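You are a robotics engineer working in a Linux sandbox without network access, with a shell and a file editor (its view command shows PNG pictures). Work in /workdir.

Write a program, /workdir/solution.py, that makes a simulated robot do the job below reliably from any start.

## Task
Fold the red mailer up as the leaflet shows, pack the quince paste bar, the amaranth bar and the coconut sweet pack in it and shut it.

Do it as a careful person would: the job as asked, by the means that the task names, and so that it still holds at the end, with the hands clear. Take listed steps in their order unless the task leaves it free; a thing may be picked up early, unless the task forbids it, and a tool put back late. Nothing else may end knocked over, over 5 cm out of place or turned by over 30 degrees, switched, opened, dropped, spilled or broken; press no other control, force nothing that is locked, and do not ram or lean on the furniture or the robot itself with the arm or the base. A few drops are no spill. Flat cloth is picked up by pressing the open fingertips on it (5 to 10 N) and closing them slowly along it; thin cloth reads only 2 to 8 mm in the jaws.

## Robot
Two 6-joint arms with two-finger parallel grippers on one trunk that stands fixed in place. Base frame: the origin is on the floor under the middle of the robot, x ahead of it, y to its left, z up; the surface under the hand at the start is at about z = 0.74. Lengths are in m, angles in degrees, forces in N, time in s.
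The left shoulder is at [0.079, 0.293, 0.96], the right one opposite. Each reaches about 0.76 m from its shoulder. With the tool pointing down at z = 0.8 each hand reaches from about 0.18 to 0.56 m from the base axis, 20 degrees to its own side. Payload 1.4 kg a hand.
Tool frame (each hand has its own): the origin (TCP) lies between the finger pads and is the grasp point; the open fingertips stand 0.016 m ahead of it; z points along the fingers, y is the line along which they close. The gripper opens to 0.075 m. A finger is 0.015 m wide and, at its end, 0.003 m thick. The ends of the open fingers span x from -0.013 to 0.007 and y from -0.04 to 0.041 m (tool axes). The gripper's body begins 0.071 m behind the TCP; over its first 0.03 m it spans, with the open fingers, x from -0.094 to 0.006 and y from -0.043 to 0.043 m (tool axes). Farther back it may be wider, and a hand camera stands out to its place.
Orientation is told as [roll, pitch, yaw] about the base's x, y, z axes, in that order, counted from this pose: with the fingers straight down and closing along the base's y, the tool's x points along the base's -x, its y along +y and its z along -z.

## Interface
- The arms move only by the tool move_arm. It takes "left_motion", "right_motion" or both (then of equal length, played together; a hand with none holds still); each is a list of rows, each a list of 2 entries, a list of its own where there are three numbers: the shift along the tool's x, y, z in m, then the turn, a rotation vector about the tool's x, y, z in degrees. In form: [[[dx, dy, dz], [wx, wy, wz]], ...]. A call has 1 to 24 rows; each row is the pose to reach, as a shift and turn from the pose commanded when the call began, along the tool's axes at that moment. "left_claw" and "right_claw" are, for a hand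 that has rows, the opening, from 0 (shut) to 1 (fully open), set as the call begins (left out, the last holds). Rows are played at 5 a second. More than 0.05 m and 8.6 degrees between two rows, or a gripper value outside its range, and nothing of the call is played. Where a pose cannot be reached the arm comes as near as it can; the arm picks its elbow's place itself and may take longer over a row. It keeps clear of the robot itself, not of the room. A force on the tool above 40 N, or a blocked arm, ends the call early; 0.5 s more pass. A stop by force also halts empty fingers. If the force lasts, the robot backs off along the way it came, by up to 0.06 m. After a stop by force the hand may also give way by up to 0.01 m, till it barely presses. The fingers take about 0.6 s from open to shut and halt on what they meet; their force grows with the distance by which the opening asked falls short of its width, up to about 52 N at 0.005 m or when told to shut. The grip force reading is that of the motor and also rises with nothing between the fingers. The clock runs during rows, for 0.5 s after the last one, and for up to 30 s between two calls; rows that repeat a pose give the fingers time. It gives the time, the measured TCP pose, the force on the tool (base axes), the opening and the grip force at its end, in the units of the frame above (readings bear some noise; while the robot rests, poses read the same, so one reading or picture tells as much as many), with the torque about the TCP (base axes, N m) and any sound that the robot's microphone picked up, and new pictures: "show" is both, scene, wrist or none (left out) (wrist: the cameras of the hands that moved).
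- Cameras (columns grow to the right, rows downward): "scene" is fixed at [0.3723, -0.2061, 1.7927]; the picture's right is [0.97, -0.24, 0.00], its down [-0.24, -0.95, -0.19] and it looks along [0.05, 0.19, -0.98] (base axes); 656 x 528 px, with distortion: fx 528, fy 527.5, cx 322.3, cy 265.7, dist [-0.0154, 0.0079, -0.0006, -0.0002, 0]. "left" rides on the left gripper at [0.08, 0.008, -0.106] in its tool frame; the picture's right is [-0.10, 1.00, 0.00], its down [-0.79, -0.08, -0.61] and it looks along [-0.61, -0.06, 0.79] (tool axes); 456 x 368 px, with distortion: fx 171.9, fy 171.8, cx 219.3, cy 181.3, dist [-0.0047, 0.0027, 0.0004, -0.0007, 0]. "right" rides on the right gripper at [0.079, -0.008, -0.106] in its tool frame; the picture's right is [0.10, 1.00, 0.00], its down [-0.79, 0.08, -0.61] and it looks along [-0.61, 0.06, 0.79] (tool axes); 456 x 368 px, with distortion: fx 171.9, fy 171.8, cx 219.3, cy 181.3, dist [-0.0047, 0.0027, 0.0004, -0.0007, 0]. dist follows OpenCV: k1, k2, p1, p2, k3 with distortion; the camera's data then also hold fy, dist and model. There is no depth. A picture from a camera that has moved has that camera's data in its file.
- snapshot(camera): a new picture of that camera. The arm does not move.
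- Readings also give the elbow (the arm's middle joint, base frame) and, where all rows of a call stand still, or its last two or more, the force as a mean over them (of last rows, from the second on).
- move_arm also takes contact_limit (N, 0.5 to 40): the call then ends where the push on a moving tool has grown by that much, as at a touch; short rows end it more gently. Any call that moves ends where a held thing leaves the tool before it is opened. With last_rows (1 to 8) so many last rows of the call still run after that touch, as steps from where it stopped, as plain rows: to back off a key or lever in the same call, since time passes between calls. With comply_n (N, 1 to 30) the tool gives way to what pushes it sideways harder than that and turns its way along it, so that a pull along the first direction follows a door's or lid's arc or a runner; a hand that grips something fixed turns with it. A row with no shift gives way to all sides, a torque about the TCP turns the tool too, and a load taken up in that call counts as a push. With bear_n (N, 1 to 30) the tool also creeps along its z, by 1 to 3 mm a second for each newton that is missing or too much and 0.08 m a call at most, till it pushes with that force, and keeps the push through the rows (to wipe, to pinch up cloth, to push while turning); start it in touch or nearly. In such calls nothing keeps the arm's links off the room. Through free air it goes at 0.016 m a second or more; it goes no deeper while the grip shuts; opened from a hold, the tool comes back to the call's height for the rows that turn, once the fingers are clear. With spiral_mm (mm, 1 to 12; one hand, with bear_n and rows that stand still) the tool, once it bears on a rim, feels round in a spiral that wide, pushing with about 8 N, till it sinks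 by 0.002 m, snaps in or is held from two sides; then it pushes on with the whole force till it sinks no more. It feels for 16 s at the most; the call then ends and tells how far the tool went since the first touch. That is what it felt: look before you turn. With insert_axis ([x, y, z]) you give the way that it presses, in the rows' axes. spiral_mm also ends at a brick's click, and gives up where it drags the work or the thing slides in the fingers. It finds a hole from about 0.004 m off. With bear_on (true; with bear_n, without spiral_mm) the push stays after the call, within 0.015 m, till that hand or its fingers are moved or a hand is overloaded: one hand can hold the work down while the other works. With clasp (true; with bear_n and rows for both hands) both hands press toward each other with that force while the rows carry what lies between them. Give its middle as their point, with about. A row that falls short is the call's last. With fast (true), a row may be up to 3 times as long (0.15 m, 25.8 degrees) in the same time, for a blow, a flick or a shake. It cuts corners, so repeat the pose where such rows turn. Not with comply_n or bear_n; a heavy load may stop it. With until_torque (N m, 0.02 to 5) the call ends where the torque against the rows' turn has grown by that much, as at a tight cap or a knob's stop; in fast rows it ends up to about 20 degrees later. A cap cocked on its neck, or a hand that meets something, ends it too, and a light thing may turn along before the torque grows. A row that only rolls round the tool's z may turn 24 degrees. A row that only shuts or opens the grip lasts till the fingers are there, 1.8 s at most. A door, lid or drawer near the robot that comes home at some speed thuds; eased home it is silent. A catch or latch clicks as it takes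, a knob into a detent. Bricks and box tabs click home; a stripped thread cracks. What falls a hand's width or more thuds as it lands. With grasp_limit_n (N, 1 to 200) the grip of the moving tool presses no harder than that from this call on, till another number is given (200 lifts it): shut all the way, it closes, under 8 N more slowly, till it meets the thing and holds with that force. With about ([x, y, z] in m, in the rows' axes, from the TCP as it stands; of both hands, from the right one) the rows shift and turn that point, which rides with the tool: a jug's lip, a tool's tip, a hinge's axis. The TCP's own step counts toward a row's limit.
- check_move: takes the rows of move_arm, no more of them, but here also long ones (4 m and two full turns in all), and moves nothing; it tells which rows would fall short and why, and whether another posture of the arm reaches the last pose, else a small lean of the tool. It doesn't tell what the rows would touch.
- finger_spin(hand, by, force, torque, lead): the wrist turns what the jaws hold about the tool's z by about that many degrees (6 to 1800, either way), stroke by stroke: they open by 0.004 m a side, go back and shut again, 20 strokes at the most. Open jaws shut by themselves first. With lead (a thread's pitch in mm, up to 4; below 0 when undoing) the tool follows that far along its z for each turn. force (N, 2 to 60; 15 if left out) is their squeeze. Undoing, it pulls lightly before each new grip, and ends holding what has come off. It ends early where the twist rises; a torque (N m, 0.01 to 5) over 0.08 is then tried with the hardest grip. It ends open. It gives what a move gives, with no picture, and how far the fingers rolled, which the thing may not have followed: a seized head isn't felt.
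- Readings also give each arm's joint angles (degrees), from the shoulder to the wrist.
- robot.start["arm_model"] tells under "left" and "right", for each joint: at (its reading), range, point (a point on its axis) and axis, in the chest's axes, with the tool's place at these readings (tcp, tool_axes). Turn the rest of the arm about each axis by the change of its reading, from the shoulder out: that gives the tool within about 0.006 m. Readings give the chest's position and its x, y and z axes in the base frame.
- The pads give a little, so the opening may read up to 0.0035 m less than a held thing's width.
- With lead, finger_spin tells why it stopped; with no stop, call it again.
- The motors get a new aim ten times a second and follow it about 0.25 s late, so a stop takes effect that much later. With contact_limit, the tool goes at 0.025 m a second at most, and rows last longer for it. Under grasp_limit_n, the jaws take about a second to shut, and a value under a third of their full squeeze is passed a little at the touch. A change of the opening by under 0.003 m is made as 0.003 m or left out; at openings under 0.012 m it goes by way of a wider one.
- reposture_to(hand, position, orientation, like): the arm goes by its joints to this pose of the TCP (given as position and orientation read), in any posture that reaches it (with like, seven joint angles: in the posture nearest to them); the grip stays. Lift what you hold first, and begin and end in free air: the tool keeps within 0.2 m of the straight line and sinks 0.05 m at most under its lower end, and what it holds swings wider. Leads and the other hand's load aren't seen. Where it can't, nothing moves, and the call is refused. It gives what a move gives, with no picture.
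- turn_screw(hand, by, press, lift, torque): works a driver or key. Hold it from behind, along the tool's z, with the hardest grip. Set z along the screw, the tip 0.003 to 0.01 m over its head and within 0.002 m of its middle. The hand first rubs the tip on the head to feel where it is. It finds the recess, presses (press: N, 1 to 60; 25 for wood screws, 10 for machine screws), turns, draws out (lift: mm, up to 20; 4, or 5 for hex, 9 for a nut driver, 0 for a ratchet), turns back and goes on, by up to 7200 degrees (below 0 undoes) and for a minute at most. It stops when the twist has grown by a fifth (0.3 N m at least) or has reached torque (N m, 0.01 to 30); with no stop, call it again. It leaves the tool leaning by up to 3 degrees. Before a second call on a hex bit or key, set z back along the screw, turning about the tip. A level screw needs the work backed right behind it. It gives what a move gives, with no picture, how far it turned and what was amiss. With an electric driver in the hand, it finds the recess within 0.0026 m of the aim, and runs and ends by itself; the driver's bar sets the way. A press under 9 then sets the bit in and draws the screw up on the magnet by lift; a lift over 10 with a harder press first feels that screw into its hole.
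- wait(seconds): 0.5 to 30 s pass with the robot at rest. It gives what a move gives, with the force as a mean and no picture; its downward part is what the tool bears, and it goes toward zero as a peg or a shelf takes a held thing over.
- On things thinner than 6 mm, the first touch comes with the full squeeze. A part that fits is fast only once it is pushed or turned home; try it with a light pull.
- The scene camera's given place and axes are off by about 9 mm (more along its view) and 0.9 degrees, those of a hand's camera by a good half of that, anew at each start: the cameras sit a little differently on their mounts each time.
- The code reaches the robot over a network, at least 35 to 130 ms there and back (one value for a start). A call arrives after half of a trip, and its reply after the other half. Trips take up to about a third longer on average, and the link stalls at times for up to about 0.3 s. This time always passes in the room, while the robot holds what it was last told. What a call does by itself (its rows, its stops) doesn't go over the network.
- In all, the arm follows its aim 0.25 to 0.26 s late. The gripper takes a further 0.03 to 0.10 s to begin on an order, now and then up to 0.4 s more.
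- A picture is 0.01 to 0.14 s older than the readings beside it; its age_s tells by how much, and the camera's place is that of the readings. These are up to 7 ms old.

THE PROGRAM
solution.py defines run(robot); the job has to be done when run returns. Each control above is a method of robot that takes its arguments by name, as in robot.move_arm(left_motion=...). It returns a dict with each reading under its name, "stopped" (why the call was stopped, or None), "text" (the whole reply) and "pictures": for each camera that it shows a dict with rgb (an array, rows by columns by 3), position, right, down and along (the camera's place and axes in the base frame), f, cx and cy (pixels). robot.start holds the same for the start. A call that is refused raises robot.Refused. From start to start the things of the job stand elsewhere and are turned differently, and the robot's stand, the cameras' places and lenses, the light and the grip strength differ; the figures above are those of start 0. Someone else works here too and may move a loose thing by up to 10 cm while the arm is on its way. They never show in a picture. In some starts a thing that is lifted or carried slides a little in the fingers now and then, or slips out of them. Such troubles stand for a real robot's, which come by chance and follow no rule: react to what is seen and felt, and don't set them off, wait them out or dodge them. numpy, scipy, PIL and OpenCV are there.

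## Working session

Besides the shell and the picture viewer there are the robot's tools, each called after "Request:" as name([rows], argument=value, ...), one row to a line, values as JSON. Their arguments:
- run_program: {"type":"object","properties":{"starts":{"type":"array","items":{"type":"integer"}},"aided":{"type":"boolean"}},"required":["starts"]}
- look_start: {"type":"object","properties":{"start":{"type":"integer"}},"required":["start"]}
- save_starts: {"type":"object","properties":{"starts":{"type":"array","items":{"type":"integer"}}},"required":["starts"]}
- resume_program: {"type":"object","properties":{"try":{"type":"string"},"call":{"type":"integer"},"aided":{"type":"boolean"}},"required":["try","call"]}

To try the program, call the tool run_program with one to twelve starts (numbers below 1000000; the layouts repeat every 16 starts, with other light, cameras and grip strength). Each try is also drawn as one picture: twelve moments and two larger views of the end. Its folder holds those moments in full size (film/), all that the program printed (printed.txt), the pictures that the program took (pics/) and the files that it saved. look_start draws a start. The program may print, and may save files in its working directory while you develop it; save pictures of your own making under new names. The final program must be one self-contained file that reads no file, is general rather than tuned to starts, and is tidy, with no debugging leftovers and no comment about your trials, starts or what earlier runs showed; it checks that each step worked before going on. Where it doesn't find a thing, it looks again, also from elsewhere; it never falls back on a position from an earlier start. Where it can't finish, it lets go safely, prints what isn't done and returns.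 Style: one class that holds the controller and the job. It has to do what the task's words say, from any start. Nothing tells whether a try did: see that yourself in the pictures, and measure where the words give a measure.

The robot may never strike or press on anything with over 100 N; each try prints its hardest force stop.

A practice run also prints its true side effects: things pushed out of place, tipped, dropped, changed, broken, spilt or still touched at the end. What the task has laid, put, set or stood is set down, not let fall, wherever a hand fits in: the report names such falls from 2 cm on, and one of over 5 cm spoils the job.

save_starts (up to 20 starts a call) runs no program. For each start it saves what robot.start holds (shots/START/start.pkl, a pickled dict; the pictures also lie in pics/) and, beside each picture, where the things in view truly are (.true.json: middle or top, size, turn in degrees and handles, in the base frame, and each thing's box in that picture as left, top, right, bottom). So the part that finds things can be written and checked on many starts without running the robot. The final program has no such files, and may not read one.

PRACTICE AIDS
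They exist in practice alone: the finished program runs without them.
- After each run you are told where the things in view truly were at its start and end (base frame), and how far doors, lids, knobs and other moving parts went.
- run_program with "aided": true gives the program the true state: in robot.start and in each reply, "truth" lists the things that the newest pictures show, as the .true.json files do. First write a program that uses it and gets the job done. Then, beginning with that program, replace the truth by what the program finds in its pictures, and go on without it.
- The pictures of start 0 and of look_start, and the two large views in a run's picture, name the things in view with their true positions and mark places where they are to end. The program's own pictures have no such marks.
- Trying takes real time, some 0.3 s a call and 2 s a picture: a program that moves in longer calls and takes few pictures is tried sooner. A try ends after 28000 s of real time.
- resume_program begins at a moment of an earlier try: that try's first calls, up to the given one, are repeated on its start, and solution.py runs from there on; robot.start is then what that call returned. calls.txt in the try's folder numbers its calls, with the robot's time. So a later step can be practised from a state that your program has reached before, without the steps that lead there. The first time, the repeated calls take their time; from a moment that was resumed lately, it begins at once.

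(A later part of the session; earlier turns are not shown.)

```bash
cd /workdir; cat dev/job.py
```

```text
from sight import *

CENTROID = np.array([0, 55., 0])
PRESS_SPOTS = np.array([(u, v, 0.) for u, v in [(0, -80), (0, 0), (0, 90), (0, 170), (0, 250)] + [
    (s * u, v) for s in (1, -1) for u, v in [(185, 0), (110, 0), (70, -80), (70, 90), (85, 185)]]])


def yaw_of(R):
    return math.degrees(math.atan2(R[1, 0], R[0, 0]))


def upright(hand, p):
    """A pose with the fingers down, or as near to that as the reach allows."""
    toward, far = bearing(hand, p)
    return p, tool(180, min(40., max(0., far - 400) / 4), toward)


class Job(Core):
    def stroke(self, course, spots):
        """The poses of both hands, as far as they can follow the blank's course on these two spots."""
        poses = []
        for R, t in course:
            left, right = spots @ R.T + t
            pair = {'left': upright('left', left), 'right': upright('right', right)}
            if left[1] - right[1] < 130 or min(left[0], right[0]) < max(self.edge + 25, 240) or any(
                    self.joints(h, pose)[1] < 6 for h, pose in pair.items()):
                break
            poses.append(pair)
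        return poses

    def slide(self, x, y, yaw):
        """Slides the flat blank under two pressing hands, till its centroid and direction are as given."""
        for _ in range(8):
            centre, now = self.box[0] @ CENTROID + self.box[1], yaw_of(self.box[0])
            shift, turn = np.array([x, y, 0]) - centre, wrap(yaw - now)
            if np.linalg.norm(shift) < 20 and abs(turn) < 7:
                return
            course = [(centre + k * shift, now) for k in np.linspace(0, 1, int(np.linalg.norm(shift) / 25) + 2)]
            course += [(centre + shift, now + k * turn) for k in np.linspace(0, 1, int(abs(turn) / 8) + 2)[1:]]
            course = [(rot('z', a), c - rot('z', a) @ CENTROID) for c, a in course]
            pairs = [np.array([a, b]) for a in PRESS_SPOTS for b in PRESS_SPOTS if 190 < np.linalg.norm(a - b) < 340]
            poses = max((self.stroke(course, pair) for pair in pairs), key=lambda P: len(P) and
                        len(P) - max(bearing(h, pair[h][0])[1] for pair in P for h in HANDS) / 200)
            self.swing({h: (p + 70 * UP, R) for h, (p, R) in poses[0].items()}, {h: 0 for h in HANDS})
            self.move({h: [(p + 10 * UP, R)] for h, (p, R) in poses[0].items()})
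            self.move({h: [self.aim(h)] for h in HANDS}, hold=6, bear_n=4)
            for h in HANDS: self.show(h,'down')
            self.sent = {h: self.reading(h) for h in HANDS}
            low = {h: self.where(h)[0][2] - 1.5 for h in HANDS}
            self.move({h: [(pair[h][0] + low[h] * UP, pair[h][1]) for pair in poses[1:]] for h in HANDS}, hold=2, bear_n=4)
            for h in HANDS: self.show(h,'end')
            self.sent = {h: self.reading(h) for h in HANDS}
            self.move({h: [(self.aim(h)[0] + 70 * UP, self.aim(h)[1])] for h in HANDS})
            self.locate()
        raise Trouble('the blank could not be slid into place')

    def nip(self, hand, edge, out, camera):
        """Starts a flat flap: one finger hooks its edge, the other bears on the card inside the crease, and the hand rolls."""
        inward = -heading(out)

        def pose(tilt, reach, z):
            return finger(np.array([*edge, z]) + reach * inward, tool(camera, tilt, out), inward, 75)
        self.go(hand, pose(-3.5, 69, 12), claw=75, grasp_limit_n=200)
        self.go(hand, pose(-3.5, 69, 1), pose(-3.5, 84, 1), pose(-3.5, 80, -10), step=10)
        self.show(hand,'press')
        self.go(hand, pose(-3.5, 82, -10), claw=0, hold=2, grasp_limit_n=12)
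        self.show(hand,'shut')
        self.go(hand, *[pose(t, 86 + t * .2, -11 - t * .2) for t in (4, 11, 18, 25, 32)])
        self.show(hand,'rolled')
        p, R = self.local(*self.where(hand))
        self.go(hand, (p + 25 * UP, R), pose(-3.5, 69, 40), claw=75, grasp_limit_n=200)

    def on(self, panel, u, v, **bent):
        """A point of a panel in the box's frame, with the creases as last seen but for those given."""
        R, t = panel_frames(dict(self.bend, **bent), (np.eye(3), np.zeros(3)))[panel]
        return R @ [u, v, 0] + t

    def carry(self, x, y, yaw):
        """Takes the box by its front wall and slides it to a pose."""
        for _ in range(3):
            start, now = self.box[1] * (1, 1, 0), yaw_of(self.box[0])
            shift, turn = np.array([x, y, 0]) - start, wrap(yaw - now)
            if np.linalg.norm(shift) < 20 and abs(turn) < 8:
                return
            course = [(rot('z', now + k * turn), start + k * shift) for k in np.linspace(0, 1, 11)]

            def follow(hand, p, R):
                rooms = [self.joints(hand, (B @ p + t, B @ R))[1] for B, t in course]
                return next((k for k, room in enumerate(rooms) if room < 4), len(rooms)), min(rooms)
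            grips = [(h, np.array([u, -59 - 36 * math.sin(math.radians(tilt)), 38]), tool(camera, tilt, 90))
                     for h in HANDS for u in (-40, 40) for camera in (0, 180) for tilt in (15, 0, -12)]
            hand, p, R = max(grips, key=lambda grip: follow(*grip))
            steps = follow(hand, p, R)[0]
            print(hand,p,steps,follow(hand,p,R))
            self.park(*(h for h in HANDS if h != hand))
            over = self.on('front', p[0], -117) - 0 * UP
            self.go(hand, (over + 30 * UP, R), claw=36, step=45)
            self.go(hand, ((over + p) / 2 * (1, 1, 0) + 38 * UP, R))
            self.go(hand, (p, R), claw=0, hold=4, grasp_limit_n=25)
            self.show(hand,'pinched')
            self.move({hand: [(B @ p + t, B @ R) for B, t in course[1:steps]]}, hold=1)
            self.box = course[steps - 1]
            self.show(hand,'turned')
            self.go(hand, (p, R), (over + 30 * UP, R), claw=50, grasp_limit_n=200, step=20)
            self.locate()

    def both(self, paths, **options):
        """Moves the hands together through poses given in the box's frame."""
        return self.move({h: [self.world(np.array(p, float), R) for p, R in P] for h, P in paths.items()}, **options)

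    def reach(self, goals, claws):
        return self.swing({h: self.world(np.array(p, float), R) for h, (p, R) in goals.items()}, claws)

    def dwell(self, seconds):
        self.note(self.robot.wait(seconds=seconds))

    def raise_back(self, fore, aft):
        camera, behind = 90 + 90 * SIDE[fore], heading(90)
        holder = tool(camera, 43, 90)

        def lifter(v, z, tilt=55, opening=75):
            return finger([0, v, z], tool(camera, tilt, -90), behind, opening)

        def swept(angle, radius=170, *grip):
            return lifter(*(rot('x', angle) @ [0, radius, 0] + [0, 59, 0])[1:], *grip)
        self.reach({fore: ([0, -30, 50], holder), aft: lifter(296, 40)}, {fore: 0, aft: 75})
        self.both({fore: [([0, -30, z], holder) for z in (10, -14)], aft: [lifter(296, z) for z in (14, 5)]}, step=15, hold=1)
        self.go(aft, lifter(284, 5), lifter(272, 6), lifter(256, 10), swept(8, 190), swept(20, 183), swept(35, 175), *map(swept, (50, 65, 80)),
                swept(95, 170, 60), swept(108, 160, 67), swept(114, 135, 72), swept(116, 90, 72), step=45)
        self.show(aft,'mid');self.show(fore)
        self.go(aft, swept(120, 70, 70, 0), swept(128, 50, 66, 0), swept(141, 47, 50, 0), swept(158, 46, 34, 0), claw=0, step=15)
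        for _ in range(6):
            self.show(aft,'deep')
            (p, R), high = self.aim(aft), self.where(aft)[0][2] - 21
            if high < 1 or np.linalg.norm(self.force(aft)) > 31:
                break
            self.shift(aft, min(6., 1.8 * high) * R[:, 2], step=3.1)
        self.dwell(10);self.show(aft,'top');self.frame(az=0)
        self.go(aft, swept(135, 44, 45, 0), lifter(50, 44, 55, 0), lifter(70, 46, 70, 0), lifter(120, 50, 70, 0), step=20);self.show(aft,'off')
        self.both({aft: [([0, 190, 90], tool(camera, 50, -90)), ([0, 190, 245], tool(camera, 10, -90))],
                   fore: [([0, -45, 60], holder)]}, step=45)

    def raise_front(self, fore, aft):
        camera, far = 90 + 90 * SIDE[fore], SIDE[fore]
        holder = tool(camera, 15, camera + 180)

        def pusher(out, z, tilt=55, opening=24):
            return finger([-28 * far, -59 - out, z], tool(camera, tilt, 90), heading(-90), opening)
        self.both({aft: [([-25 * far, -20, 245], holder), ([-25 * far, -20, 70], holder)], fore: [pusher(69, 40)]}, claws={fore: 24, aft: 0}, step=45)
        self.both({aft: [([-25 * far, 6, z], holder) for z in (10, -6)], fore: [pusher(69, z) for z in (14, 5)]}, step=15, hold=1)
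        self.go(fore, *[pusher(*p) for p in ((57, 5), (38, 7), (36, 18), (33, 30), (24, 42), (10, 50), (-12, 49))], step=15);self.show(fore,'up')
        self.go(fore, *[pusher(*p) for p in ((10, 48), (34, 34), (62, 44))])
        self.go(fore, pusher(55, 36, 56, 0), claw=0)
        self.go(fore, *[pusher(out, z, 56, 0) for out, z in ((36, 33), (24, 43), (10, 50), (-6, 50), (-22, 43), (-39, 31))], step=15)
        self.dwell(4);self.show(fore,'top')
        self.go(fore, *[pusher(out, z, 56, 0) for out, z in ((-10, 45), (30, 38), (70, 90))])
        self.go(aft, ([-25 * far, -20, 90], holder), ([-25 * far, -20, 245], holder), step=45)

    def inward(self, hand, tilt=28):
        """The hand's axes with its camera outward and its fingers leaning in toward the box's middle."""
        return tool(90 - 90 * SIDE[hand], tilt, 90 + 90 * SIDE[hand])

    def fold_ears(self, hand, other):
        s = SIDE[hand]
        slant, level = tool(90 + 125 * s, 42, 90 + 60 * s), tool(270, 58, 90 + 90 * s)

        def on_ear(wall, angle, aside=(0, 0, 0)):
            name, give = f'{hand} {wall} ear', np.interp(angle, (-20, 10, 60, 100), (0, 18, 18, 5))
            p = self.on(name, s * 137, 85 if wall == 'back' else -85, **{name: angle, wall: self.bend[wall] + give})
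            return np.array([p[0], p[1], max(p[2], 27)]) + aside, slant
        outside = (s * 60, 0, 50)
        self.reach({other: ([-s * 55, -10, 90], self.inward(other)), hand: on_ear('front', -35, outside)}, {hand: 0, other: 0})
        self.both({other: [([-s * 55, -10, z], self.inward(other)) for z in (15, 5, -4)], hand: [on_ear('front', -35)]});self.show(other,'hold')
        behind = [([s * u, v, z], level) for u, v, z in ((200, 60, 60), (185, 118, 45), (122, 118, 27), (128, 55, 27))]
        for wall, approach, first in (('front', [], -15), ('back', behind, 50)):
            self.go(hand, *approach, *[on_ear(wall, a) for a in np.linspace(first, 130, int((130 - first) / 20) + 1)], step=30)
            self.dwell(2);self.show(hand,wall)
            self.go(hand, on_ear(wall, 90), on_ear(wall, 55), on_ear(wall, 55, outside))
        self.go(other, ([-s * 45, -10, 90], self.inward(other)))

    def beside(self, hand, u, z, tilt, opening, lean=24, v=-15):
        """The pose that has the tip of the hand's outer finger at (u, z), the jaws across a side wall."""
        s = SIDE[hand]
        return finger([s * u, v, z], tool(270, tilt, 90 + 90 * s) @ rot('y', -lean), [s, 0, -.5], opening)

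    def take_front(self, hand):
        """Pinches the front wall on the hand's own side and holds it upright."""
        s, R = SIDE[hand], self.inward(hand)
        top = self.on('front', s * 55, -117)
        self.go(hand, (top + 25 * UP, R), ([s * 55, (top[1] - 59) / 2, 35], R), ([s * 55, -61, 35], R), claw=36, grasp_limit_n=200)
        self.go(hand, ([s * 55, -59, 35], R), claw=0, hold=3)

    def let_go(self, hand):
        p, R = self.local(*self.where(hand))
        self.go(hand, (p, R), (p, R), (p + 75 * UP, R), claw=36, grasp_limit_n=200)

    def crease_side(self, hand, other):
        s, holder = SIDE[hand], self.inward(other)

        def at(u, z, lean=24):
            return self.beside(hand, u, z, 55, 48, lean, -32)

        def around(u, z, radius, angle, lean=24):
            return at(*(np.array([u, z]) + radius * heading(angle)[:2]), lean=lean)
        self.reach({other: ([-s * 55, -70, 110], holder), hand: at(238, 40, 0)}, {hand: 48, other: 36})
        self.take_front(other);self.show(other,'pinch')
        self.both({other: [([-s * 55, -55, 68], rot('x', -10) @ holder)], hand: [at(238, 8, 0)]}, step=20, hold=1);self.show(other,'lift')
        self.go(hand, at(170, 8, 0), step=15);self.show(hand,'under')
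        self.go(other, ([-s * 55, -59, 32], holder), step=15);self.show(hand,'lowered')
        self.go(hand, *[around(98, 0, radius, a, min(24, a / 2)) for radius, a in ((74, 16), (75, 32), (77, 50))], step=20);self.show(hand,'half')
        self.go(hand, around(98, 0, 80, 70), around(98, 0, 86, 90), step=20);self.show(hand,'up')
        self.go(hand, *[around(90, 58, 44, a) for a in (95, 120, 145, 165)], step=20)
        self.show(hand,'over')
        self.go(hand, at(70, 98), at(120, 100), at(168, 80))
        self.show(hand,'off')

    def roll_side(self, hand):
        def at(*args):
            return self.beside(hand, *args)
        self.go(hand, at(168, 75, 75, 75), at(165, 48, 75, 75), claw=75)
        self.go(hand, at(99, 48, 75, 75), step=20);self.show(hand,'backed')
        self.go(hand, at(99, 48, 68, 52), at(99, 48, 0, 52), claw=52);self.show(hand,'rolled')
        self.go(hand, at(99, 35, 0, 40), claw=40, step=8);self.show(hand,'down')
        self.go(hand, at(99, 24, 0, 24), claw=24, step=8);self.show(hand,'down')
        self.clicks = 0
        self.go(hand, at(99, 24, 0, 9), claw=0, hold=3);self.show(hand,'shut')
        for _ in range(3):
            if self.clicks >= 2:
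                break
            self.go(hand, at(104, 32, 0, 20), claw=20, hold=1)
            self.go(hand, at(99, 32, 0, 9), claw=0, grasp_limit_n=16, hold=3)
            self.go(hand, at(99, 17, 0, 9), step=4);self.show(hand,'drag')
        self.go(hand, at(110, 28, 0, 30), at(110, 100, 0, 30), claw=30, grasp_limit_n=200)
        return self.clicks >= 2

    def fold_wing(self, hand, other):
        lid, hinge = rot('x', self.bend['back'] + self.bend['lid'] - 90), self.on('lid', 0, 116.9)

        def at(u, ahead, opening=48, up=60, hand=hand, tilt=66):
            return finger(hinge + lid @ [SIDE[hand] * u, -ahead, up], lid @ self.inward(hand, tilt), lid @ [0, -1, 0], opening)

        def holder(back, opening):
            return at(46 + .82 * back, opening / 2, opening, 88 + .57 * back, other, 55)
        self.reach({other: holder(110, 48), hand: at(175, -26)}, {h: 48 for h in HANDS})
        self.both({other: [holder(0, 48)], hand: [at(118, -26)]})
        self.go(other, holder(0, 0), claw=0, hold=3);self.show(other,'hold')
        self.go(hand, *[at(*p) for p in ((118, 20), (116, 43), (107, 49), (96, 46), (84, 38), (71, 27), (59, 15))], step=20);self.show(hand,'swept')
        self.go(hand, at(60, 6, 9), claw=0, hold=3);self.show(hand,'flat')
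        self.go(hand, at(60, 36, 75), at(70, 62, 75), at(175, 62, 75), claw=75, grasp_limit_n=200)
        self.go(other, holder(0, 48), holder(0, 48), holder(110, 48), claw=48)

    def settle(self, hand, pose, within=2., most=28.):
        """Brings a loaded hand to a pose in the box's frame, aiming beyond it by as much as the hand gives."""
        for _ in range(3):
            miss = pose[0] - self.local(*self.where(hand))[0]
            beyond = self.local(*self.aim(hand))[0] + miss - pose[0]
            if np.linalg.norm(miss) < within:
                break
            self.go(hand, (pose[0] + beyond * min(1, most / np.linalg.norm(beyond)), pose[1]), step=8)

    def outside(self, panel, u, v, lid, tuck, off=4.5):
        """A point just off the outer face of the lid or its tuck flap; `lid` counts from upright."""
        R, t = panel_frames(dict(self.bend, lid=lid + 90 - self.bend['back'], tuck=tuck), (np.eye(3), np.zeros(3)))[panel]
        return R @ [u, v, -off] + t

    def lower_lid(self, hand):
        s, lean, rest = SIDE[hand], self.bend['back'] + self.bend['lid'] - 90, self.bend['tuck']

        def at(lid, tuck, above=0):
            return self.outside('tuck', s * 10, 250, lid, tuck) + above * UP, self.inward(hand, 38)
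        self.reach({hand: (at(lean, rest, 50)[0] + (s * 130, 0, 0), at(0, 0)[1])}, {hand: 0})
        self.go(hand, at(lean, rest, 50), at(lean, rest, 4));self.show(hand,'on')
        for a in (15, 40, 55, 68):
            self.go(hand, *[at(b, rest + 10, -6) for b in (a - 10, a)], step=15);self.show(hand,str(a))
        self.dwell(1)
        self.go(hand, at(50, rest), at(30, rest, 5), at(30, rest, 40), step=20)

    def shut(self, hand, other):
        s, lean, rest = SIDE[hand], self.bend['back'] + self.bend['lid'] - 90, self.bend['tuck']
        stop, slant = rot('x', -20) @ self.inward(other, 35), tool(90 - 90 * s, 36, 90 + 12 * s)

        def on_tuck(lid, tuck, give=(0, 0), v=267):
            return finger(self.outside('tuck', s * 5, v, lid, tuck, 1.5) + (0, *give), slant, [0, -1, 0], 40)
        self.reach({other: ([-s * 170, 85, 80], stop), hand: (on_tuck(lean, rest, (0, 30))[0] + (s * 140, 0, 0), slant)}, {hand: 40, other: 0})
        self.go(hand, on_tuck(lean, rest, (0, 30)), on_tuck(lean, rest), on_tuck(54, rest + 8, (0, -2)), step=20);self.show(hand,'down')
        self.go(other, ([-s * 12, 80, 40], stop), ([-s * 10, 66, 6], stop), ([-s * 12, 66, -9], stop), step=25);self.show(other,'stop')
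        self.go(hand, on_tuck(54, 70, (2, 2)), on_tuck(54, 90, (6, 5)), step=10);self.show(hand,'90')
        self.go(hand, on_tuck(55, 110, (10, 8)), step=10);self.show(hand,'110')
        self.settle(hand, on_tuck(55, 110));self.show(hand,'settled');self.show(other)
        give = (self.local(*self.aim(hand))[0] - on_tuck(55, 110)[0])[1:];print(give)
        self.go(hand, on_tuck(62, 110, give - (0, 3)), on_tuck(69, 108, give - (0, 6)), step=8, hold=1);self.show(hand,'in')
        if self.bend['lid'] < 60 or self.bend['tuck'] < 95: return
        self.go(hand, on_tuck(67, 108, (-20, 12)), on_tuck(67, 108, (-40, 60)), step=25);self.show(hand,'off')
        self.go(hand, *[(self.outside('lid', 0, 215, a, 0) + z * UP, self.inward(hand, 18)) for a, z in ((66, 25), (68, 2), (80, -2), (91, -5))], claw=0, step=15, hold=2);self.show(hand,'home')
        self.dwell(3)
        self.move({h: [(self.aim(h)[0] + 90 * UP + self.box[0] @ [0, 20 * (h == other), 0], self.aim(h)[1])] for h in HANDS});self.show(hand,'up')

    def fold_tuck(self, hand):
        s, lean = SIDE[hand], self.bend['back'] + self.bend['lid'] - 90

        def at(tuck, back=0, press=0):
            R = rot('x', lean + tuck) @ self.inward(hand, 68)
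            return self.on('tuck', s * 52, 250, tuck=tuck) - back * R[:, 2] - press * UP, R
        now = self.bend['tuck']
        self.reach({hand: at(now, 90)}, {hand: 40})
        self.go(hand, at(now))
        self.go(hand, at(now), claw=0, hold=3);self.show(hand,'pinch')
        fold = [at(a, 0, 14) for a in np.arange(now, 108, 7.5)]
        fold = [pose for pose in fold if self.joints(hand, self.world(*pose))[1] > 3]
        self.go(hand, *fold, hold=8, turn=8);self.show(hand,'top')
        self.go(hand, at(75, 0, 8), at(52));self.show(hand,'back')
        self.go(hand, at(52), at(52), at(52, 90), claw=26)

    def grips(self, hand, centre, yaw, leans=(35,), skews=(0,)):
        """Ways to take a sweet across its width, with the room that each leaves in the joints."""
        for camera in (yaw + skew + end for skew in skews for end in (0, 180)):
            for lean in leans:
                p, R = np.array([*centre[:2], 7.]), tool(camera, lean, camera + 180)
                yield min(self.joints(hand, (p + z * UP, R))[1] for z in (0, 80)), p, R

    def pack(self, name, u):
        centre, yaw = self.sweet(name)
        hand = 'left' if centre[1] > 0 else 'right'
        room, p, R = max(self.grips(hand, centre, yaw), key=lambda grip: grip[0]);print(room)
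        self.swing({hand: (p + 70 * UP, R)}, {hand: 75}, hold=1);self.snap(hand)
        self.move({hand: [(p, R)]}, step=25, hold=1)
        self.grip(hand, 0, limit=5, hold=6);self.show(hand,'gripped');print(self.state[hand+'_grip_force'])
        R_in = rot('y', -u / 5) @ tool(270, 35, 90)

        def above(height):
            return self.world(np.array([u, 4, 13.]) + height * rot('y', -u / 5) @ UP, R_in)
        self.move({hand: [(p + 85 * UP, R)]});self.show(hand,'lifted')
        self.move({hand: [self.world(np.array([SIDE[hand] * 260, -10, 93.]), R_in), above(80)]}, step=45, hold=1);self.show(hand,'over');self.snap(hand)
        self.move({hand: [above(0)]}, step=20, hold=2);self.show(hand,'down');self.frame(az=-90,el=0)
        self.grip(hand, self.opening(hand) + 8);self.show(hand,'open')
        self.move({hand: [above(80)]})
        return hand
```

```bash
cd /workdir; cat dev/sight.py; cat dev/eyes.py
```

```text
from core import *
from scipy.optimize import least_squares

CARD = 3.
WOOD = np.array([150., 105, 63])
SWEETS = ('quince paste bar', 'amaranth bar', 'coconut sweet pack')
SWEET_CORNERS = np.array([(x, y, z) for x in (-42.5, 42.5) for y in (-22, 22) for z in (0, 19)])


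def both_sides(half):
    return half + [(-u, v) for u, v in half[::-1] if u]


def make_panels():
    """The blank, in mm: u to the right, v toward the lid. name: (parent, point on the crease, its axis, outline)."""
    panels = {
        'base': (None, None, None, both_sides([(98.2, -59), (98.2, 59)])),
        'front': ('base', (0, -59), (-1, 0), both_sides([(0, -107.5), (5, -108.7), (9, -112), (10.3, -117), (94.8, -117), (94.8, -59)])),
        'back': ('base', (0, 59), (1, 0), both_sides([(94.8, 59), (94.8, 116.9)])),
        'lid': ('back', (0, 116.9), (1, 0), both_sides([(87, 116.9), (87, 231.6)])),
        'tuck': ('lid', (0, 231.6), (1, 0), both_sides([(83, 231.6), (83, 264), (77, 277), (63.5, 284)]))}
    ear = [(94.8, 62.5), (146, 62.5), (150, 67), (150, 99.5), (125, 113.5), (94.8, 115.3)]
    for hand, s in SIDE.items():
        for name, parent, outline in (
                ('front ear', 'front', [(u, -v) for u, v in ear[:1] + ear[:0:-1]]),
                ('back ear', 'back', ear),
                ('outer', 'base', [(98.2, -60.5), (156.3, -60.5), (156.3, 60.5), (98.2, 60.5)]),
                ('top', hand + ' outer', [(156.3, -57), (163, -57), (163, 57), (156.3, 57)]),
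                ('inner', hand + ' top', [(163, -56.7), (219.5, -53.5), (219.5, 53.5), (163, 56.7)]),
                ('wing', 'lid', [(87, 120), (97, 121), (110, 129.8), (122.3, 144.2), (132, 158.7), (136.3, 172), (136.3, 208), (87, 225)])):
            panels[f'{hand} {name}'] = (parent, (s * outline[0][0], 0), (0, -s), [(s * u, v) for u, v in outline][::s])
    return panels


PANELS = make_panels()
NAMES = list(PANELS)


def panel_frames(angles, box):
    """Where each panel's flat coordinates (u, v, 0 in the middle of the card) lie in the table frame."""
    frames = {'base': (box[0], box[1] + box[0] @ UP * CARD / 2)}
    for name, (parent, point, axis, _) in list(PANELS.items())[1:]:
        R, c, (Rp, tp) = spin(angles.get(name, 0.) * np.array([*axis, 0.])), np.array([*point, 0.]), frames[parent]
        frames[name] = (Rp @ R, tp + Rp @ (c - R @ c))
    return frames


def survey_blank():
    """A map of the panels (two cells a mm), points along their edges, and which creases carry which panel."""
    chart, rims = np.full((840, 920), -1, np.int8), []
    for k, (_, _, _, outline) in enumerate(PANELS.values()):
        O = np.array(outline, float)
        chart[cv2.fillPoly(np.zeros(chart.shape, np.uint8), [np.int32((O + (230, 125)) * 2)], 1) > 0] = k
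        for a, b in zip(O, np.roll(O, -1, 0)):
            length = np.linalg.norm(b - a)
            n, along = max(1, int(length / 6)), (b - a) / length
            rims += [(k, *(a + along * (1.5 + (i + .5) / n * (length - 3))), 0, *along, 0) for i in range(n) if length > 7]
    rims = np.array(rims)
    beyond = np.int32((rims[:, 1:3] + rims[:, [5, 4]] * (1, -1) + (230, 125)) * 2)
    carries = np.eye(len(NAMES), dtype=bool)
    for k, name in enumerate(NAMES[1:], 1):
        carries[:, k] |= carries[:, NAMES.index(PANELS[name][0])]
    return chart, rims[:, 0].astype(int), rims[:, 1:4], rims[:, 4:], chart[beyond[:, 1], beyond[:, 0]] < 0, carries


CHART, RIM_PANEL, RIM_POINT, RIM_ALONG, RIM_CUT, CARRIES = survey_blank()


def project(view, points):
    X = (points - view['t']) @ view['R']
    z = np.maximum(X[..., 2], 5.)
    x, y = X[..., 0] / z, X[..., 1] / z
    k1, k2, p1, p2, _ = view['dist']
    r2 = np.minimum(x * x + y * y, 4)
    gain = 1 + k1 * r2 + k2 * r2 * r2
    return np.stack([view['f'] * (x * gain + 2 * p1 * x * y + p2 * (r2 + 2 * x * x)) + view['cx'],
                     view['fy'] * (y * gain + p1 * (r2 + 2 * y * y) + 2 * p2 * x * y) + view['cy']], -1)


def sample(image, pixels):
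    pixels = np.clip(pixels, -99, 9999).astype(np.float32)
    return cv2.remap(image, pixels[..., 0], pixels[..., 1], cv2.INTER_LINEAR)


def colour_gain(picture):
    """The factors that give the table top its standard colour in a camera's pictures."""
    image = cv2.blur(picture['rgb'].astype(np.float32), (3, 3))
    r, g, b = np.moveaxis(image, -1, 0)
    wood = image[(g > .58 * r) & (g < .86 * r) & (g - b > .16 * r) & (b > .2 * r) & (r > 40) & (r < 245)]
    return np.float32(WOOD / np.median(wood, 0) if len(wood) > 2000 else np.ones(3))


def is_card(rgb):
    r, g, b = np.moveaxis(rgb, -1, 0)
    return (g < .48 * r) & (g - b < .2 * (r - b)) & (b < g + .04 * r) & (r > 20)


def is_wood(rgb):
    r, g, b = np.moveaxis(rgb, -1, 0)
    return (g > .59 * r) & (g < .82 * r) & (g - b > .19 * r) & (b > .28 * r) & (b < .55 * r) & (r > 25)


def is_robot(rgb):
    return (rgb.max(-1) < 90) & (rgb.min(-1) > .62 * rgb.max(-1)) | (rgb.max(-1) < 20)


def sweet_colours(name, rgb):
    """Where a picture has the colour that tells this sweet, and where it has any colour of its wrapper."""
    r, g, b = np.moveaxis(rgb, -1, 0)
    white = (b > .6 * r) & (g > .7 * r) & (r > 75)
    if name == 'quince paste bar':
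        return (b < .24 * r) & (g > .52 * r) & (r > 45), (b < .27 * r) & (b < .55 * g) & (r > 25)
    mark = (g > 1.2 * r) & (g > 1.2 * b) & (g > 18) if name == 'amaranth bar' else (b > g) & (b > .38 * r) & (g < .62 * r) & (r > 60)
    return mark, mark | white | ((g > r) & (g > 1.1 * b) if name == 'amaranth bar' else (b > .8 * g) & (b > .42 * r) & (r > 75))


def unit(vectors):
    return vectors / (np.linalg.norm(vectors, axis=-1, keepdims=True) + 1e-9)


def make_view(picture, gain):
    image = cv2.GaussianBlur(picture['rgb'].astype(np.float32), (0, 0), .6) * gain
    vote = np.where(is_card(image), 1, np.where(is_wood(image), -1, np.where(is_robot(image), 0, -.4))).astype(np.float32)
    U, _, V = np.linalg.svd(np.array([picture['right'], picture['down'], picture['along']]).T)
    return {'f': picture['f'], 'fy': picture['fy'], 'cx': picture['cx'] - .5, 'cy': picture['cy'] - .5, 'dist': picture['dist'],
            'told': (U @ V, np.array(picture['position']) * 1000 - TABLE * UP), 'image': image, 'vote': vote,
            'small': cv2.resize(vote, None, fx=.5, fy=.5, interpolation=cv2.INTER_AREA)}


def first_hit(frames, eye, points):
    """The first panel on the sight line through each point (-1: none), and how far along it lies (1: at the point)."""
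    which, depth = np.full(len(points), -1), np.full(len(points), np.inf)
    for k, (R, t) in enumerate(frames.values()):
        o, d = (eye - t) @ R, (points - eye) @ R
        s = -o[2] / (d[:, 2] + 1e-9)
        cell = np.clip((o[:2] + d[:, :2] * s[:, None] + (230, 125)) * 2, 0, (919, 839)).astype(int)
        hit = (CHART[cell[:, 1], cell[:, 0]] == k) & (s > 0) & (s < depth)
        which[hit], depth[hit] = k, s[hit]
    return which, depth


def match_edges(view, frames, reach):
    """Seeks the mailer's edges within `reach` pixels of where the model has them.
    Gives the points, their panels, the directions searched and the offsets found (nan: no such edge there)."""
    Rs, ts = (np.array(x)[RIM_PANEL] for x in zip(*frames.values()))
    P, along = np.einsum('nij,nj->ni', Rs, RIM_POINT) + ts, np.einsum('nij,nj->ni', Rs, RIM_ALONG)
    ray = P - view['t']
    far = np.linalg.norm(ray, axis=1)
    out = unit(np.cross(ray, along))
    out *= np.sign((out * np.cross(along, Rs[:, :, 2])).sum(1))[:, None]
    rim = P + Rs[:, :, 2] * np.sign((out * Rs[:, :, 2]).sum(1))[:, None] * CARD / 2
    aside = out * (1 + 2.5 * far / view['f'])[:, None]
    inner, inner_depth = first_hit(frames, view['t'], P - aside)
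    outer, outer_depth = first_hit(frames, view['t'], rim + aside)
    seen = (inner >= 0) & ((1 - inner_depth) * far < 6) & (ray @ view['R'][:, 2] > .45 * far) & (far > 60)
    skyline = outer < 0
    seen &= skyline | (RIM_CUT & (inner == RIM_PANEL) & ((outer_depth - 1) * far > 12))
    P, along, out, skyline, panel = np.where(skyline[:, None], rim, P)[seen], along[seen], out[seen], skyline[seen], RIM_PANEL[seen]
    if not len(P):
        return P, panel, P[:, :2], P[:, 0], skyline
    at = project(view, P)
    normal = unit(project(view, P + along) - at)[:, ::-1] * (1, -1)
    normal *= np.sign((normal * (project(view, P + out) - at)).sum(1))[:, None]
    steps = np.arange(-reach - 3, reach + 3.1, .5)
    rgb = sample(view['image'], at[:, None] + normal[:, None] * steps[:, None])
    card, i = is_card(rgb), np.arange(6, len(steps) - 6)
    ground = ~card & ~is_robot(rgb)
    tint = rgb[..., 1] - .53 * rgb[..., 0]
    crossing = (tint[:, i] < 0) & (tint[:, i + 1] >= 0) & card[:, i - 5] & ground[:, i + 4] & ground[:, i + 6]
    change = np.abs(np.diff(np.log(rgb[..., :2] + 8), axis=1)).sum(2)
    change = cv2.GaussianBlur(change, (9, 1), 2)
    ridge = (change[:, i] > .035) & (change[:, i] >= change[:, i - 1]) & (change[:, i] > change[:, i + 1]) & card[:, i - 6] & card[:, i + 6]
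    offsets = steps[i] + np.where(skyline[:, None], .3 + .5 * tint[:, i] / (tint[:, i] - tint[:, i + 1] - 1e-6), .25)
    cost = np.where(np.where(skyline[:, None], crossing, ridge), np.abs(offsets), np.inf)
    best = cost.argmin(1)
    offset = np.where(np.isfinite(cost.min(1)), offsets[np.arange(len(P)), best], np.nan)
    clear = (card | is_wood(rgb))[:, len(steps) // 2 + np.array([-6, 6])].all(1) | np.isfinite(offset)
    return P[clear], panel[clear], normal[clear], offset[clear], skyline[clear]


def pixel_rates(view, P, normal):
    """How the points' pictures move along the normals, per mm of their own movement."""
    at = project(view, P)
    return np.stack([((project(view, P + d * .1) - at) * normal).sum(1) * 10 for d in np.eye(3)], 1)


def twist_rates(rates, P, centre):
    return np.hstack([rates, np.radians(np.cross(P - centre, rates))])


def fit_model(views, angles, box, box_slack, angle_slack, view_slack, reaches=(12, 9, 6, 4, 3, 2.5, 2.5)):
    """Fits the box's pose, the creases named in angle_slack and the cameras' poses to the pictures.
    A slack is how far (mm, degrees) a figure is likely to be off. The views are moved in place."""
    angles, creases = dict(angles), list(angle_slack)
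    slack = np.maximum(np.concatenate([box_slack, [angle_slack[c] for c in creases], *view_slack]), 1e-3)
    total, first_view = np.zeros(len(slack)), 6 + len(creases)
    for reach in reaches:
        frames = panel_frames(angles, box)
        H, g, found = np.diag(slack ** -2.), -total / slack ** 2, []
        for n, view in enumerate(views):
            P, panel, normal, offset, skyline = match_edges(view, frames, reach)
            found.append(np.c_[panel, np.abs(offset) < 1.5])
            good = np.isfinite(offset)
            P, panel, offset, rates = P[good], panel[good], offset[good], pixel_rates(view, P[good], normal[good])
            J = np.zeros((len(P), len(slack)))
            J[:, :6] = twist_rates(rates, P, box[1])
            J[:, first_view + 6 * n:first_view + 6 * n + 6] = -twist_rates(rates, P, view['t'])
            for k, name in enumerate(creases, 6):
                (R, t), (_, point, axis, _) = frames[name], PANELS[name]
                J[:, k] = CARRIES[NAMES.index(name), panel] * (twist_rates(rates, P, R @ [*point, 0] + t)[:, 3:] @ R @ [*axis, 0])
            weight = np.where(skyline[good], 1., .3) / (1 + (offset / max(.7, reach / 4)) ** 2)
            H += J.T @ (J * weight[:, None])
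            g += J.T @ (weight * offset)
        step = np.linalg.solve(H, g)
        total += step
        box = (spin(step[3:6]) @ box[0], box[1] + step[:3])
        for name, change in zip(creases, step[6:]):
            angles[name] = angles.get(name, 0.) + change
        for view, change in zip(views, step[first_view:].reshape(-1, 6)):
            view['R'], view['t'] = spin(change[3:]) @ view['R'], view['t'] + change[:3]
    return {'angles': angles, 'box': box, 'found': np.vstack(found), 'spread': np.linalg.inv(H)}


def covered(view, vote, shapes):
    """The sum of a picture of votes within the outlines of flat or convex shapes."""
    mask, scale = np.zeros(vote.shape, np.uint8), vote.shape[1] / view['image'].shape[1]
    points = np.vstack(shapes)
    ends = np.cumsum([len(shape) for shape in shapes])[:-1]
    pixels = np.int32(np.clip((project(view, points) + .5) * scale - .5, -3e3, 3e3) * 16)
    for outline, depth in zip(np.split(pixels, ends), np.split((points - view['t']) @ view['R'][:, 2], ends)):
        if depth.min() > 10:
            cv2.fillPoly(mask, [cv2.convexHull(outline)], 1, shift=4)
    return cv2.mean(vote, mask)[0] * cv2.countNonZero(mask)


def outlines(angles, box):
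    return [np.array(PANELS[name][3]) @ R.T[:2] + t for name, (R, t) in panel_frames(angles, box).items()]


def climb(score, x, steps, gain):
    """Changes one figure at a time, in ever smaller steps, for as long as that raises the score by `gain`."""
    x, best = np.array(x, float), score(x)
    for size in (1, .5, .25):
        for _ in range(12):
            before = best
            for step in np.diag(steps) * size:
                value, moved = max(((score(x + d), x + d) for d in (step, -step)), key=lambda pair: pair[0])
                if value > best + gain:
                    best, x = value, moved
            if best == before:
                break
    return best, x


def placed(x, y, yaw):
    return rot('z', yaw), np.array([x, y, 0.])


def figures(box):
    return box[1][0], box[1][1], math.degrees(math.atan2(box[0][1, 0], box[0][0, 0]))


def rough_fit(views, angles, box, creases):
    """Moves the box and turns the creases till the model covers the card in the pictures. Gives its score too."""
    def state(x):
        return dict(angles, **dict(zip(creases, x[3:]))), placed(*x[:3])

    def score(x):
        shapes = outlines(*state(x))
        return sum(covered(view, view['small'], shapes) for view in views)
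    best, x = climb(score, [*figures(box), *(angles[c] for c in creases)], [16, 16, 8] + [20] * len(creases), 6)
    return best, *state(x)


def aim_view(view, shapes):
    """Turns a camera, whose direction may be some degrees off, till the model covers the card in its picture."""
    turn = climb(lambda w: covered(dict(view, R=view['R'] @ spin(w)), view['small'], shapes), np.zeros(3), [4, 4, 4], 1)[1]
    view['R'] = view['R'] @ spin(turn)


def top_view(view, image, height=0.):
    """A picture laid on a level plane, in cells of 4 mm: rows along x from 0, columns along y from -700."""
    x, y = np.meshgrid(np.arange(0, 900, 4.), np.arange(-700, 700, 4.), indexing='ij')
    points = np.stack([x, y, np.full(x.shape, height)], -1)
    ray = unit(points - view['t'])
    return sample(np.float32(image), np.where(((ray @ view['R'][:, 2] > .4) & (ray[..., 2] < -.3))[..., None], project(view, points), -99))


def best_place(votes, shapes, yaws, allowed=1.):
    """Lays flat shapes on a top view every way. Gives the pose that has most votes within them and fewest round them."""
    size, best = int(np.abs(np.vstack(shapes)).max() / 4) + 12, (-np.inf,)
    for yaw in yaws:
        stamp = np.zeros((2 * size + 1,) * 2, np.uint8)
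        for shape in shapes:
            cv2.fillPoly(stamp, [np.int32((shape[:, :2] @ rot('z', yaw)[:2, :2].T / 4 + size)[:, ::-1] * 16)], 1, shift=4)
        stamp = np.float32(2. * stamp - cv2.dilate(stamp, np.ones((9, 9))))
        _, score, _, (j, i) = cv2.minMaxLoc(cv2.matchTemplate(np.pad(np.float32(votes), size), stamp, cv2.TM_CCORR) * allowed)
        if score > best[0]:
            best = score, (4. * i, 4. * j - 700, yaw), score / np.abs(stamp).sum()
    return best[1:] if len(best) > 1 else ((0, 0, 0), 0.)


def find_blank(views):
    """The flat blank's pose, and how much of it is seen."""
    votes = np.clip(sum(top_view(view, view['vote']) for view in views), -1, 1)
    return best_place(votes, outlines({}, placed(0, 0, 0)), range(0, 360, 4))


def find_sweet(views, name, table, floor=0.):
    """A sweet's place and the direction of its length, or None. `table` marks the cells where it may lie."""
    colours = [sweet_colours(name, view['image']) for view in views]
    votes = [np.float32(np.where(body, 1, -np.float32(np.abs(view['vote']) == 1))) for view, (_, body) in zip(views, colours)]
    marks = cv2.blur(sum(top_view(view, mark, floor + 16) for view, (mark, _) in zip(views, colours)), (23, 23))
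    laid = sum(top_view(view, vote, floor + 16) for view, vote in zip(views, votes))
    x, share = best_place(laid, [SWEET_CORNERS[[0, 2, 6, 4]]], range(0, 180, 10), np.float32(table & (marks > .008)))
    if share < .3:
        return None

    def score(x):
        return sum(covered(view, vote, [SWEET_CORNERS @ rot('z', x[2]).T + (*x[:2], floor)]) for view, vote in zip(views, votes))
    return climb(score, x, [5, 5, 7], 0)[1]
from sight import *

HOME = inverse('right', np.array([300., -300, 200]), tool(180))[0]
RIG_SLACK = np.array(([.4] * 3 + [3.5] * 3 + [2.5] * 3 + [6] * 3 + [.5] * 3) * 2 + [9, 9, 12, .9, .9, .9])


def arm_errors(rig, hand):
    """An arm's joint offsets, the shift of its foot, and the shift and turn of its camera on the hand."""
    x = rig[15 * HANDS.index(hand):][:15]
    return x[:6], x[6:9] + forward(hand, HOME)[0] - forward(hand, HOME + x[:6])[0], x[9:12], spin(x[12:])


def true_pose(rig, hand, q):
    offset, stand, _, _ = arm_errors(rig, hand)
    p, R = forward(hand, q + offset)
    return p + stand, R


def camera_pose(rig, view):
    R, t = view['told']
    if view['camera'] == 'scene':
        return spin(rig[33:]) @ R, t + rig[30:33]
    (p0, R0), (p, R1) = forward(view['camera'], view['joints']), true_pose(rig, view['camera'], view['joints'])
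    _, _, shift, turn = arm_errors(rig, view['camera'])
    return R1 @ turn @ R0.T @ R, p + R1 @ (R0.T @ (t - p0) + shift)


def glance(eye, target, twist=0.):
    """The hand's pose that has its camera at `eye`, with the target in the clear part of the picture."""
    x, y, z = ray = unit(np.array(target) - eye)
    toward = math.degrees(math.atan2(y, x))
    R = spin(twist * ray) @ tool(toward + 180, math.degrees(math.acos(-z)) - 16, toward)
    return eye - R @ [80, 0, -122], R


class Eyes(Core):
    def view(self, camera):
        view = make_view(self.note(self.robot.snapshot(camera=camera))['pictures'][camera], self.gains[camera])
        view.update(camera=camera, joints=camera in HANDS and inverse(camera, *self.reading(camera))[0])
        view['R'], view['t'] = camera_pose(self.rig, view)
        return view

    def adjust(self, views):
        """Fits the errors of the arms and the cameras, and the flat blank's pose, to pictures of it and touches on it.
        Gives the share of the pictures that agree."""
        def misfit(x):
            Rb, tb = placed(*x[36:])
            out = [self.rig_weight @ (x[:36] - self.rig)]
            for view, R, t, weight in seen:
                Rc, tc = camera_pose(x, view) if view['camera'] != 'scene' else camera_pose(x[:36], view)
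                out.append(weight @ np.r_[Rb @ t + tb - tc, unspin(Rb @ R @ Rc.T)])
            for hand, q in self.touches:
                p, R = true_pose(x, hand, q)
                out.append([p[2] - np.abs(R[2, :2]) @ (6.5, 3) - CARD])
            return np.concatenate(out)
        x = np.r_[self.rig, figures(self.box)]
        for reaches in ((16, 12, 9, 6, 4, 3, 2.5), (6, 4, 3, 2.5, 2.5)):
            box, seen = placed(*x[36:]), []
            for view in views:
                view['R'], view['t'] = camera_pose(x[:36], view)
                if reaches[0] > 6:
                    aim_view(view, outlines(self.bend, box))
                fit = fit_model([view], self.bend, box, [0] * 6, {}, [[25, 25, 25, 5, 5, 5]], reaches)
                if fit['found'][:, 1].sum() > 30 and fit['found'][:, 1].mean() > .6:
                    spread = fit['spread'][6:, 6:] * .2 + np.diag([.3] * 3 + [.01] * 3) * (view['camera'] != 'scene')
                    seen.append((view, box[0].T @ view['R'], box[0].T @ (view['t'] - box[1]), np.linalg.inv(np.linalg.cholesky(spread))))
            result = least_squares(misfit, x, loss='soft_l1', f_scale=1.5, x_scale=np.r_[RIG_SLACK, 5, 5, 1], ftol=1e-4, max_nfev=25)
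            x = result.x
        errors = np.linalg.norm(result.fun[36:36 + 6 * len(seen)].reshape(-1, 6), axis=1);self.dbg=(errors,result.fun[36+6*len(seen):])
        agreeing = (errors < 8).sum() / len(views)
        if agreeing > .6:
            self.rig, self.box, self.touches = x[:36], placed(*x[36:]), []
            self.rig_weight = np.linalg.inv(np.linalg.cholesky(np.linalg.inv(result.jac.T @ result.jac)[:36, :36]))
            for hand in HANDS:
                self.offset[hand], self.stand[hand] = arm_errors(self.rig, hand)[:2]
        for view in views:
            view['R'], view['t'] = camera_pose(self.rig, view)
        return agreeing
```

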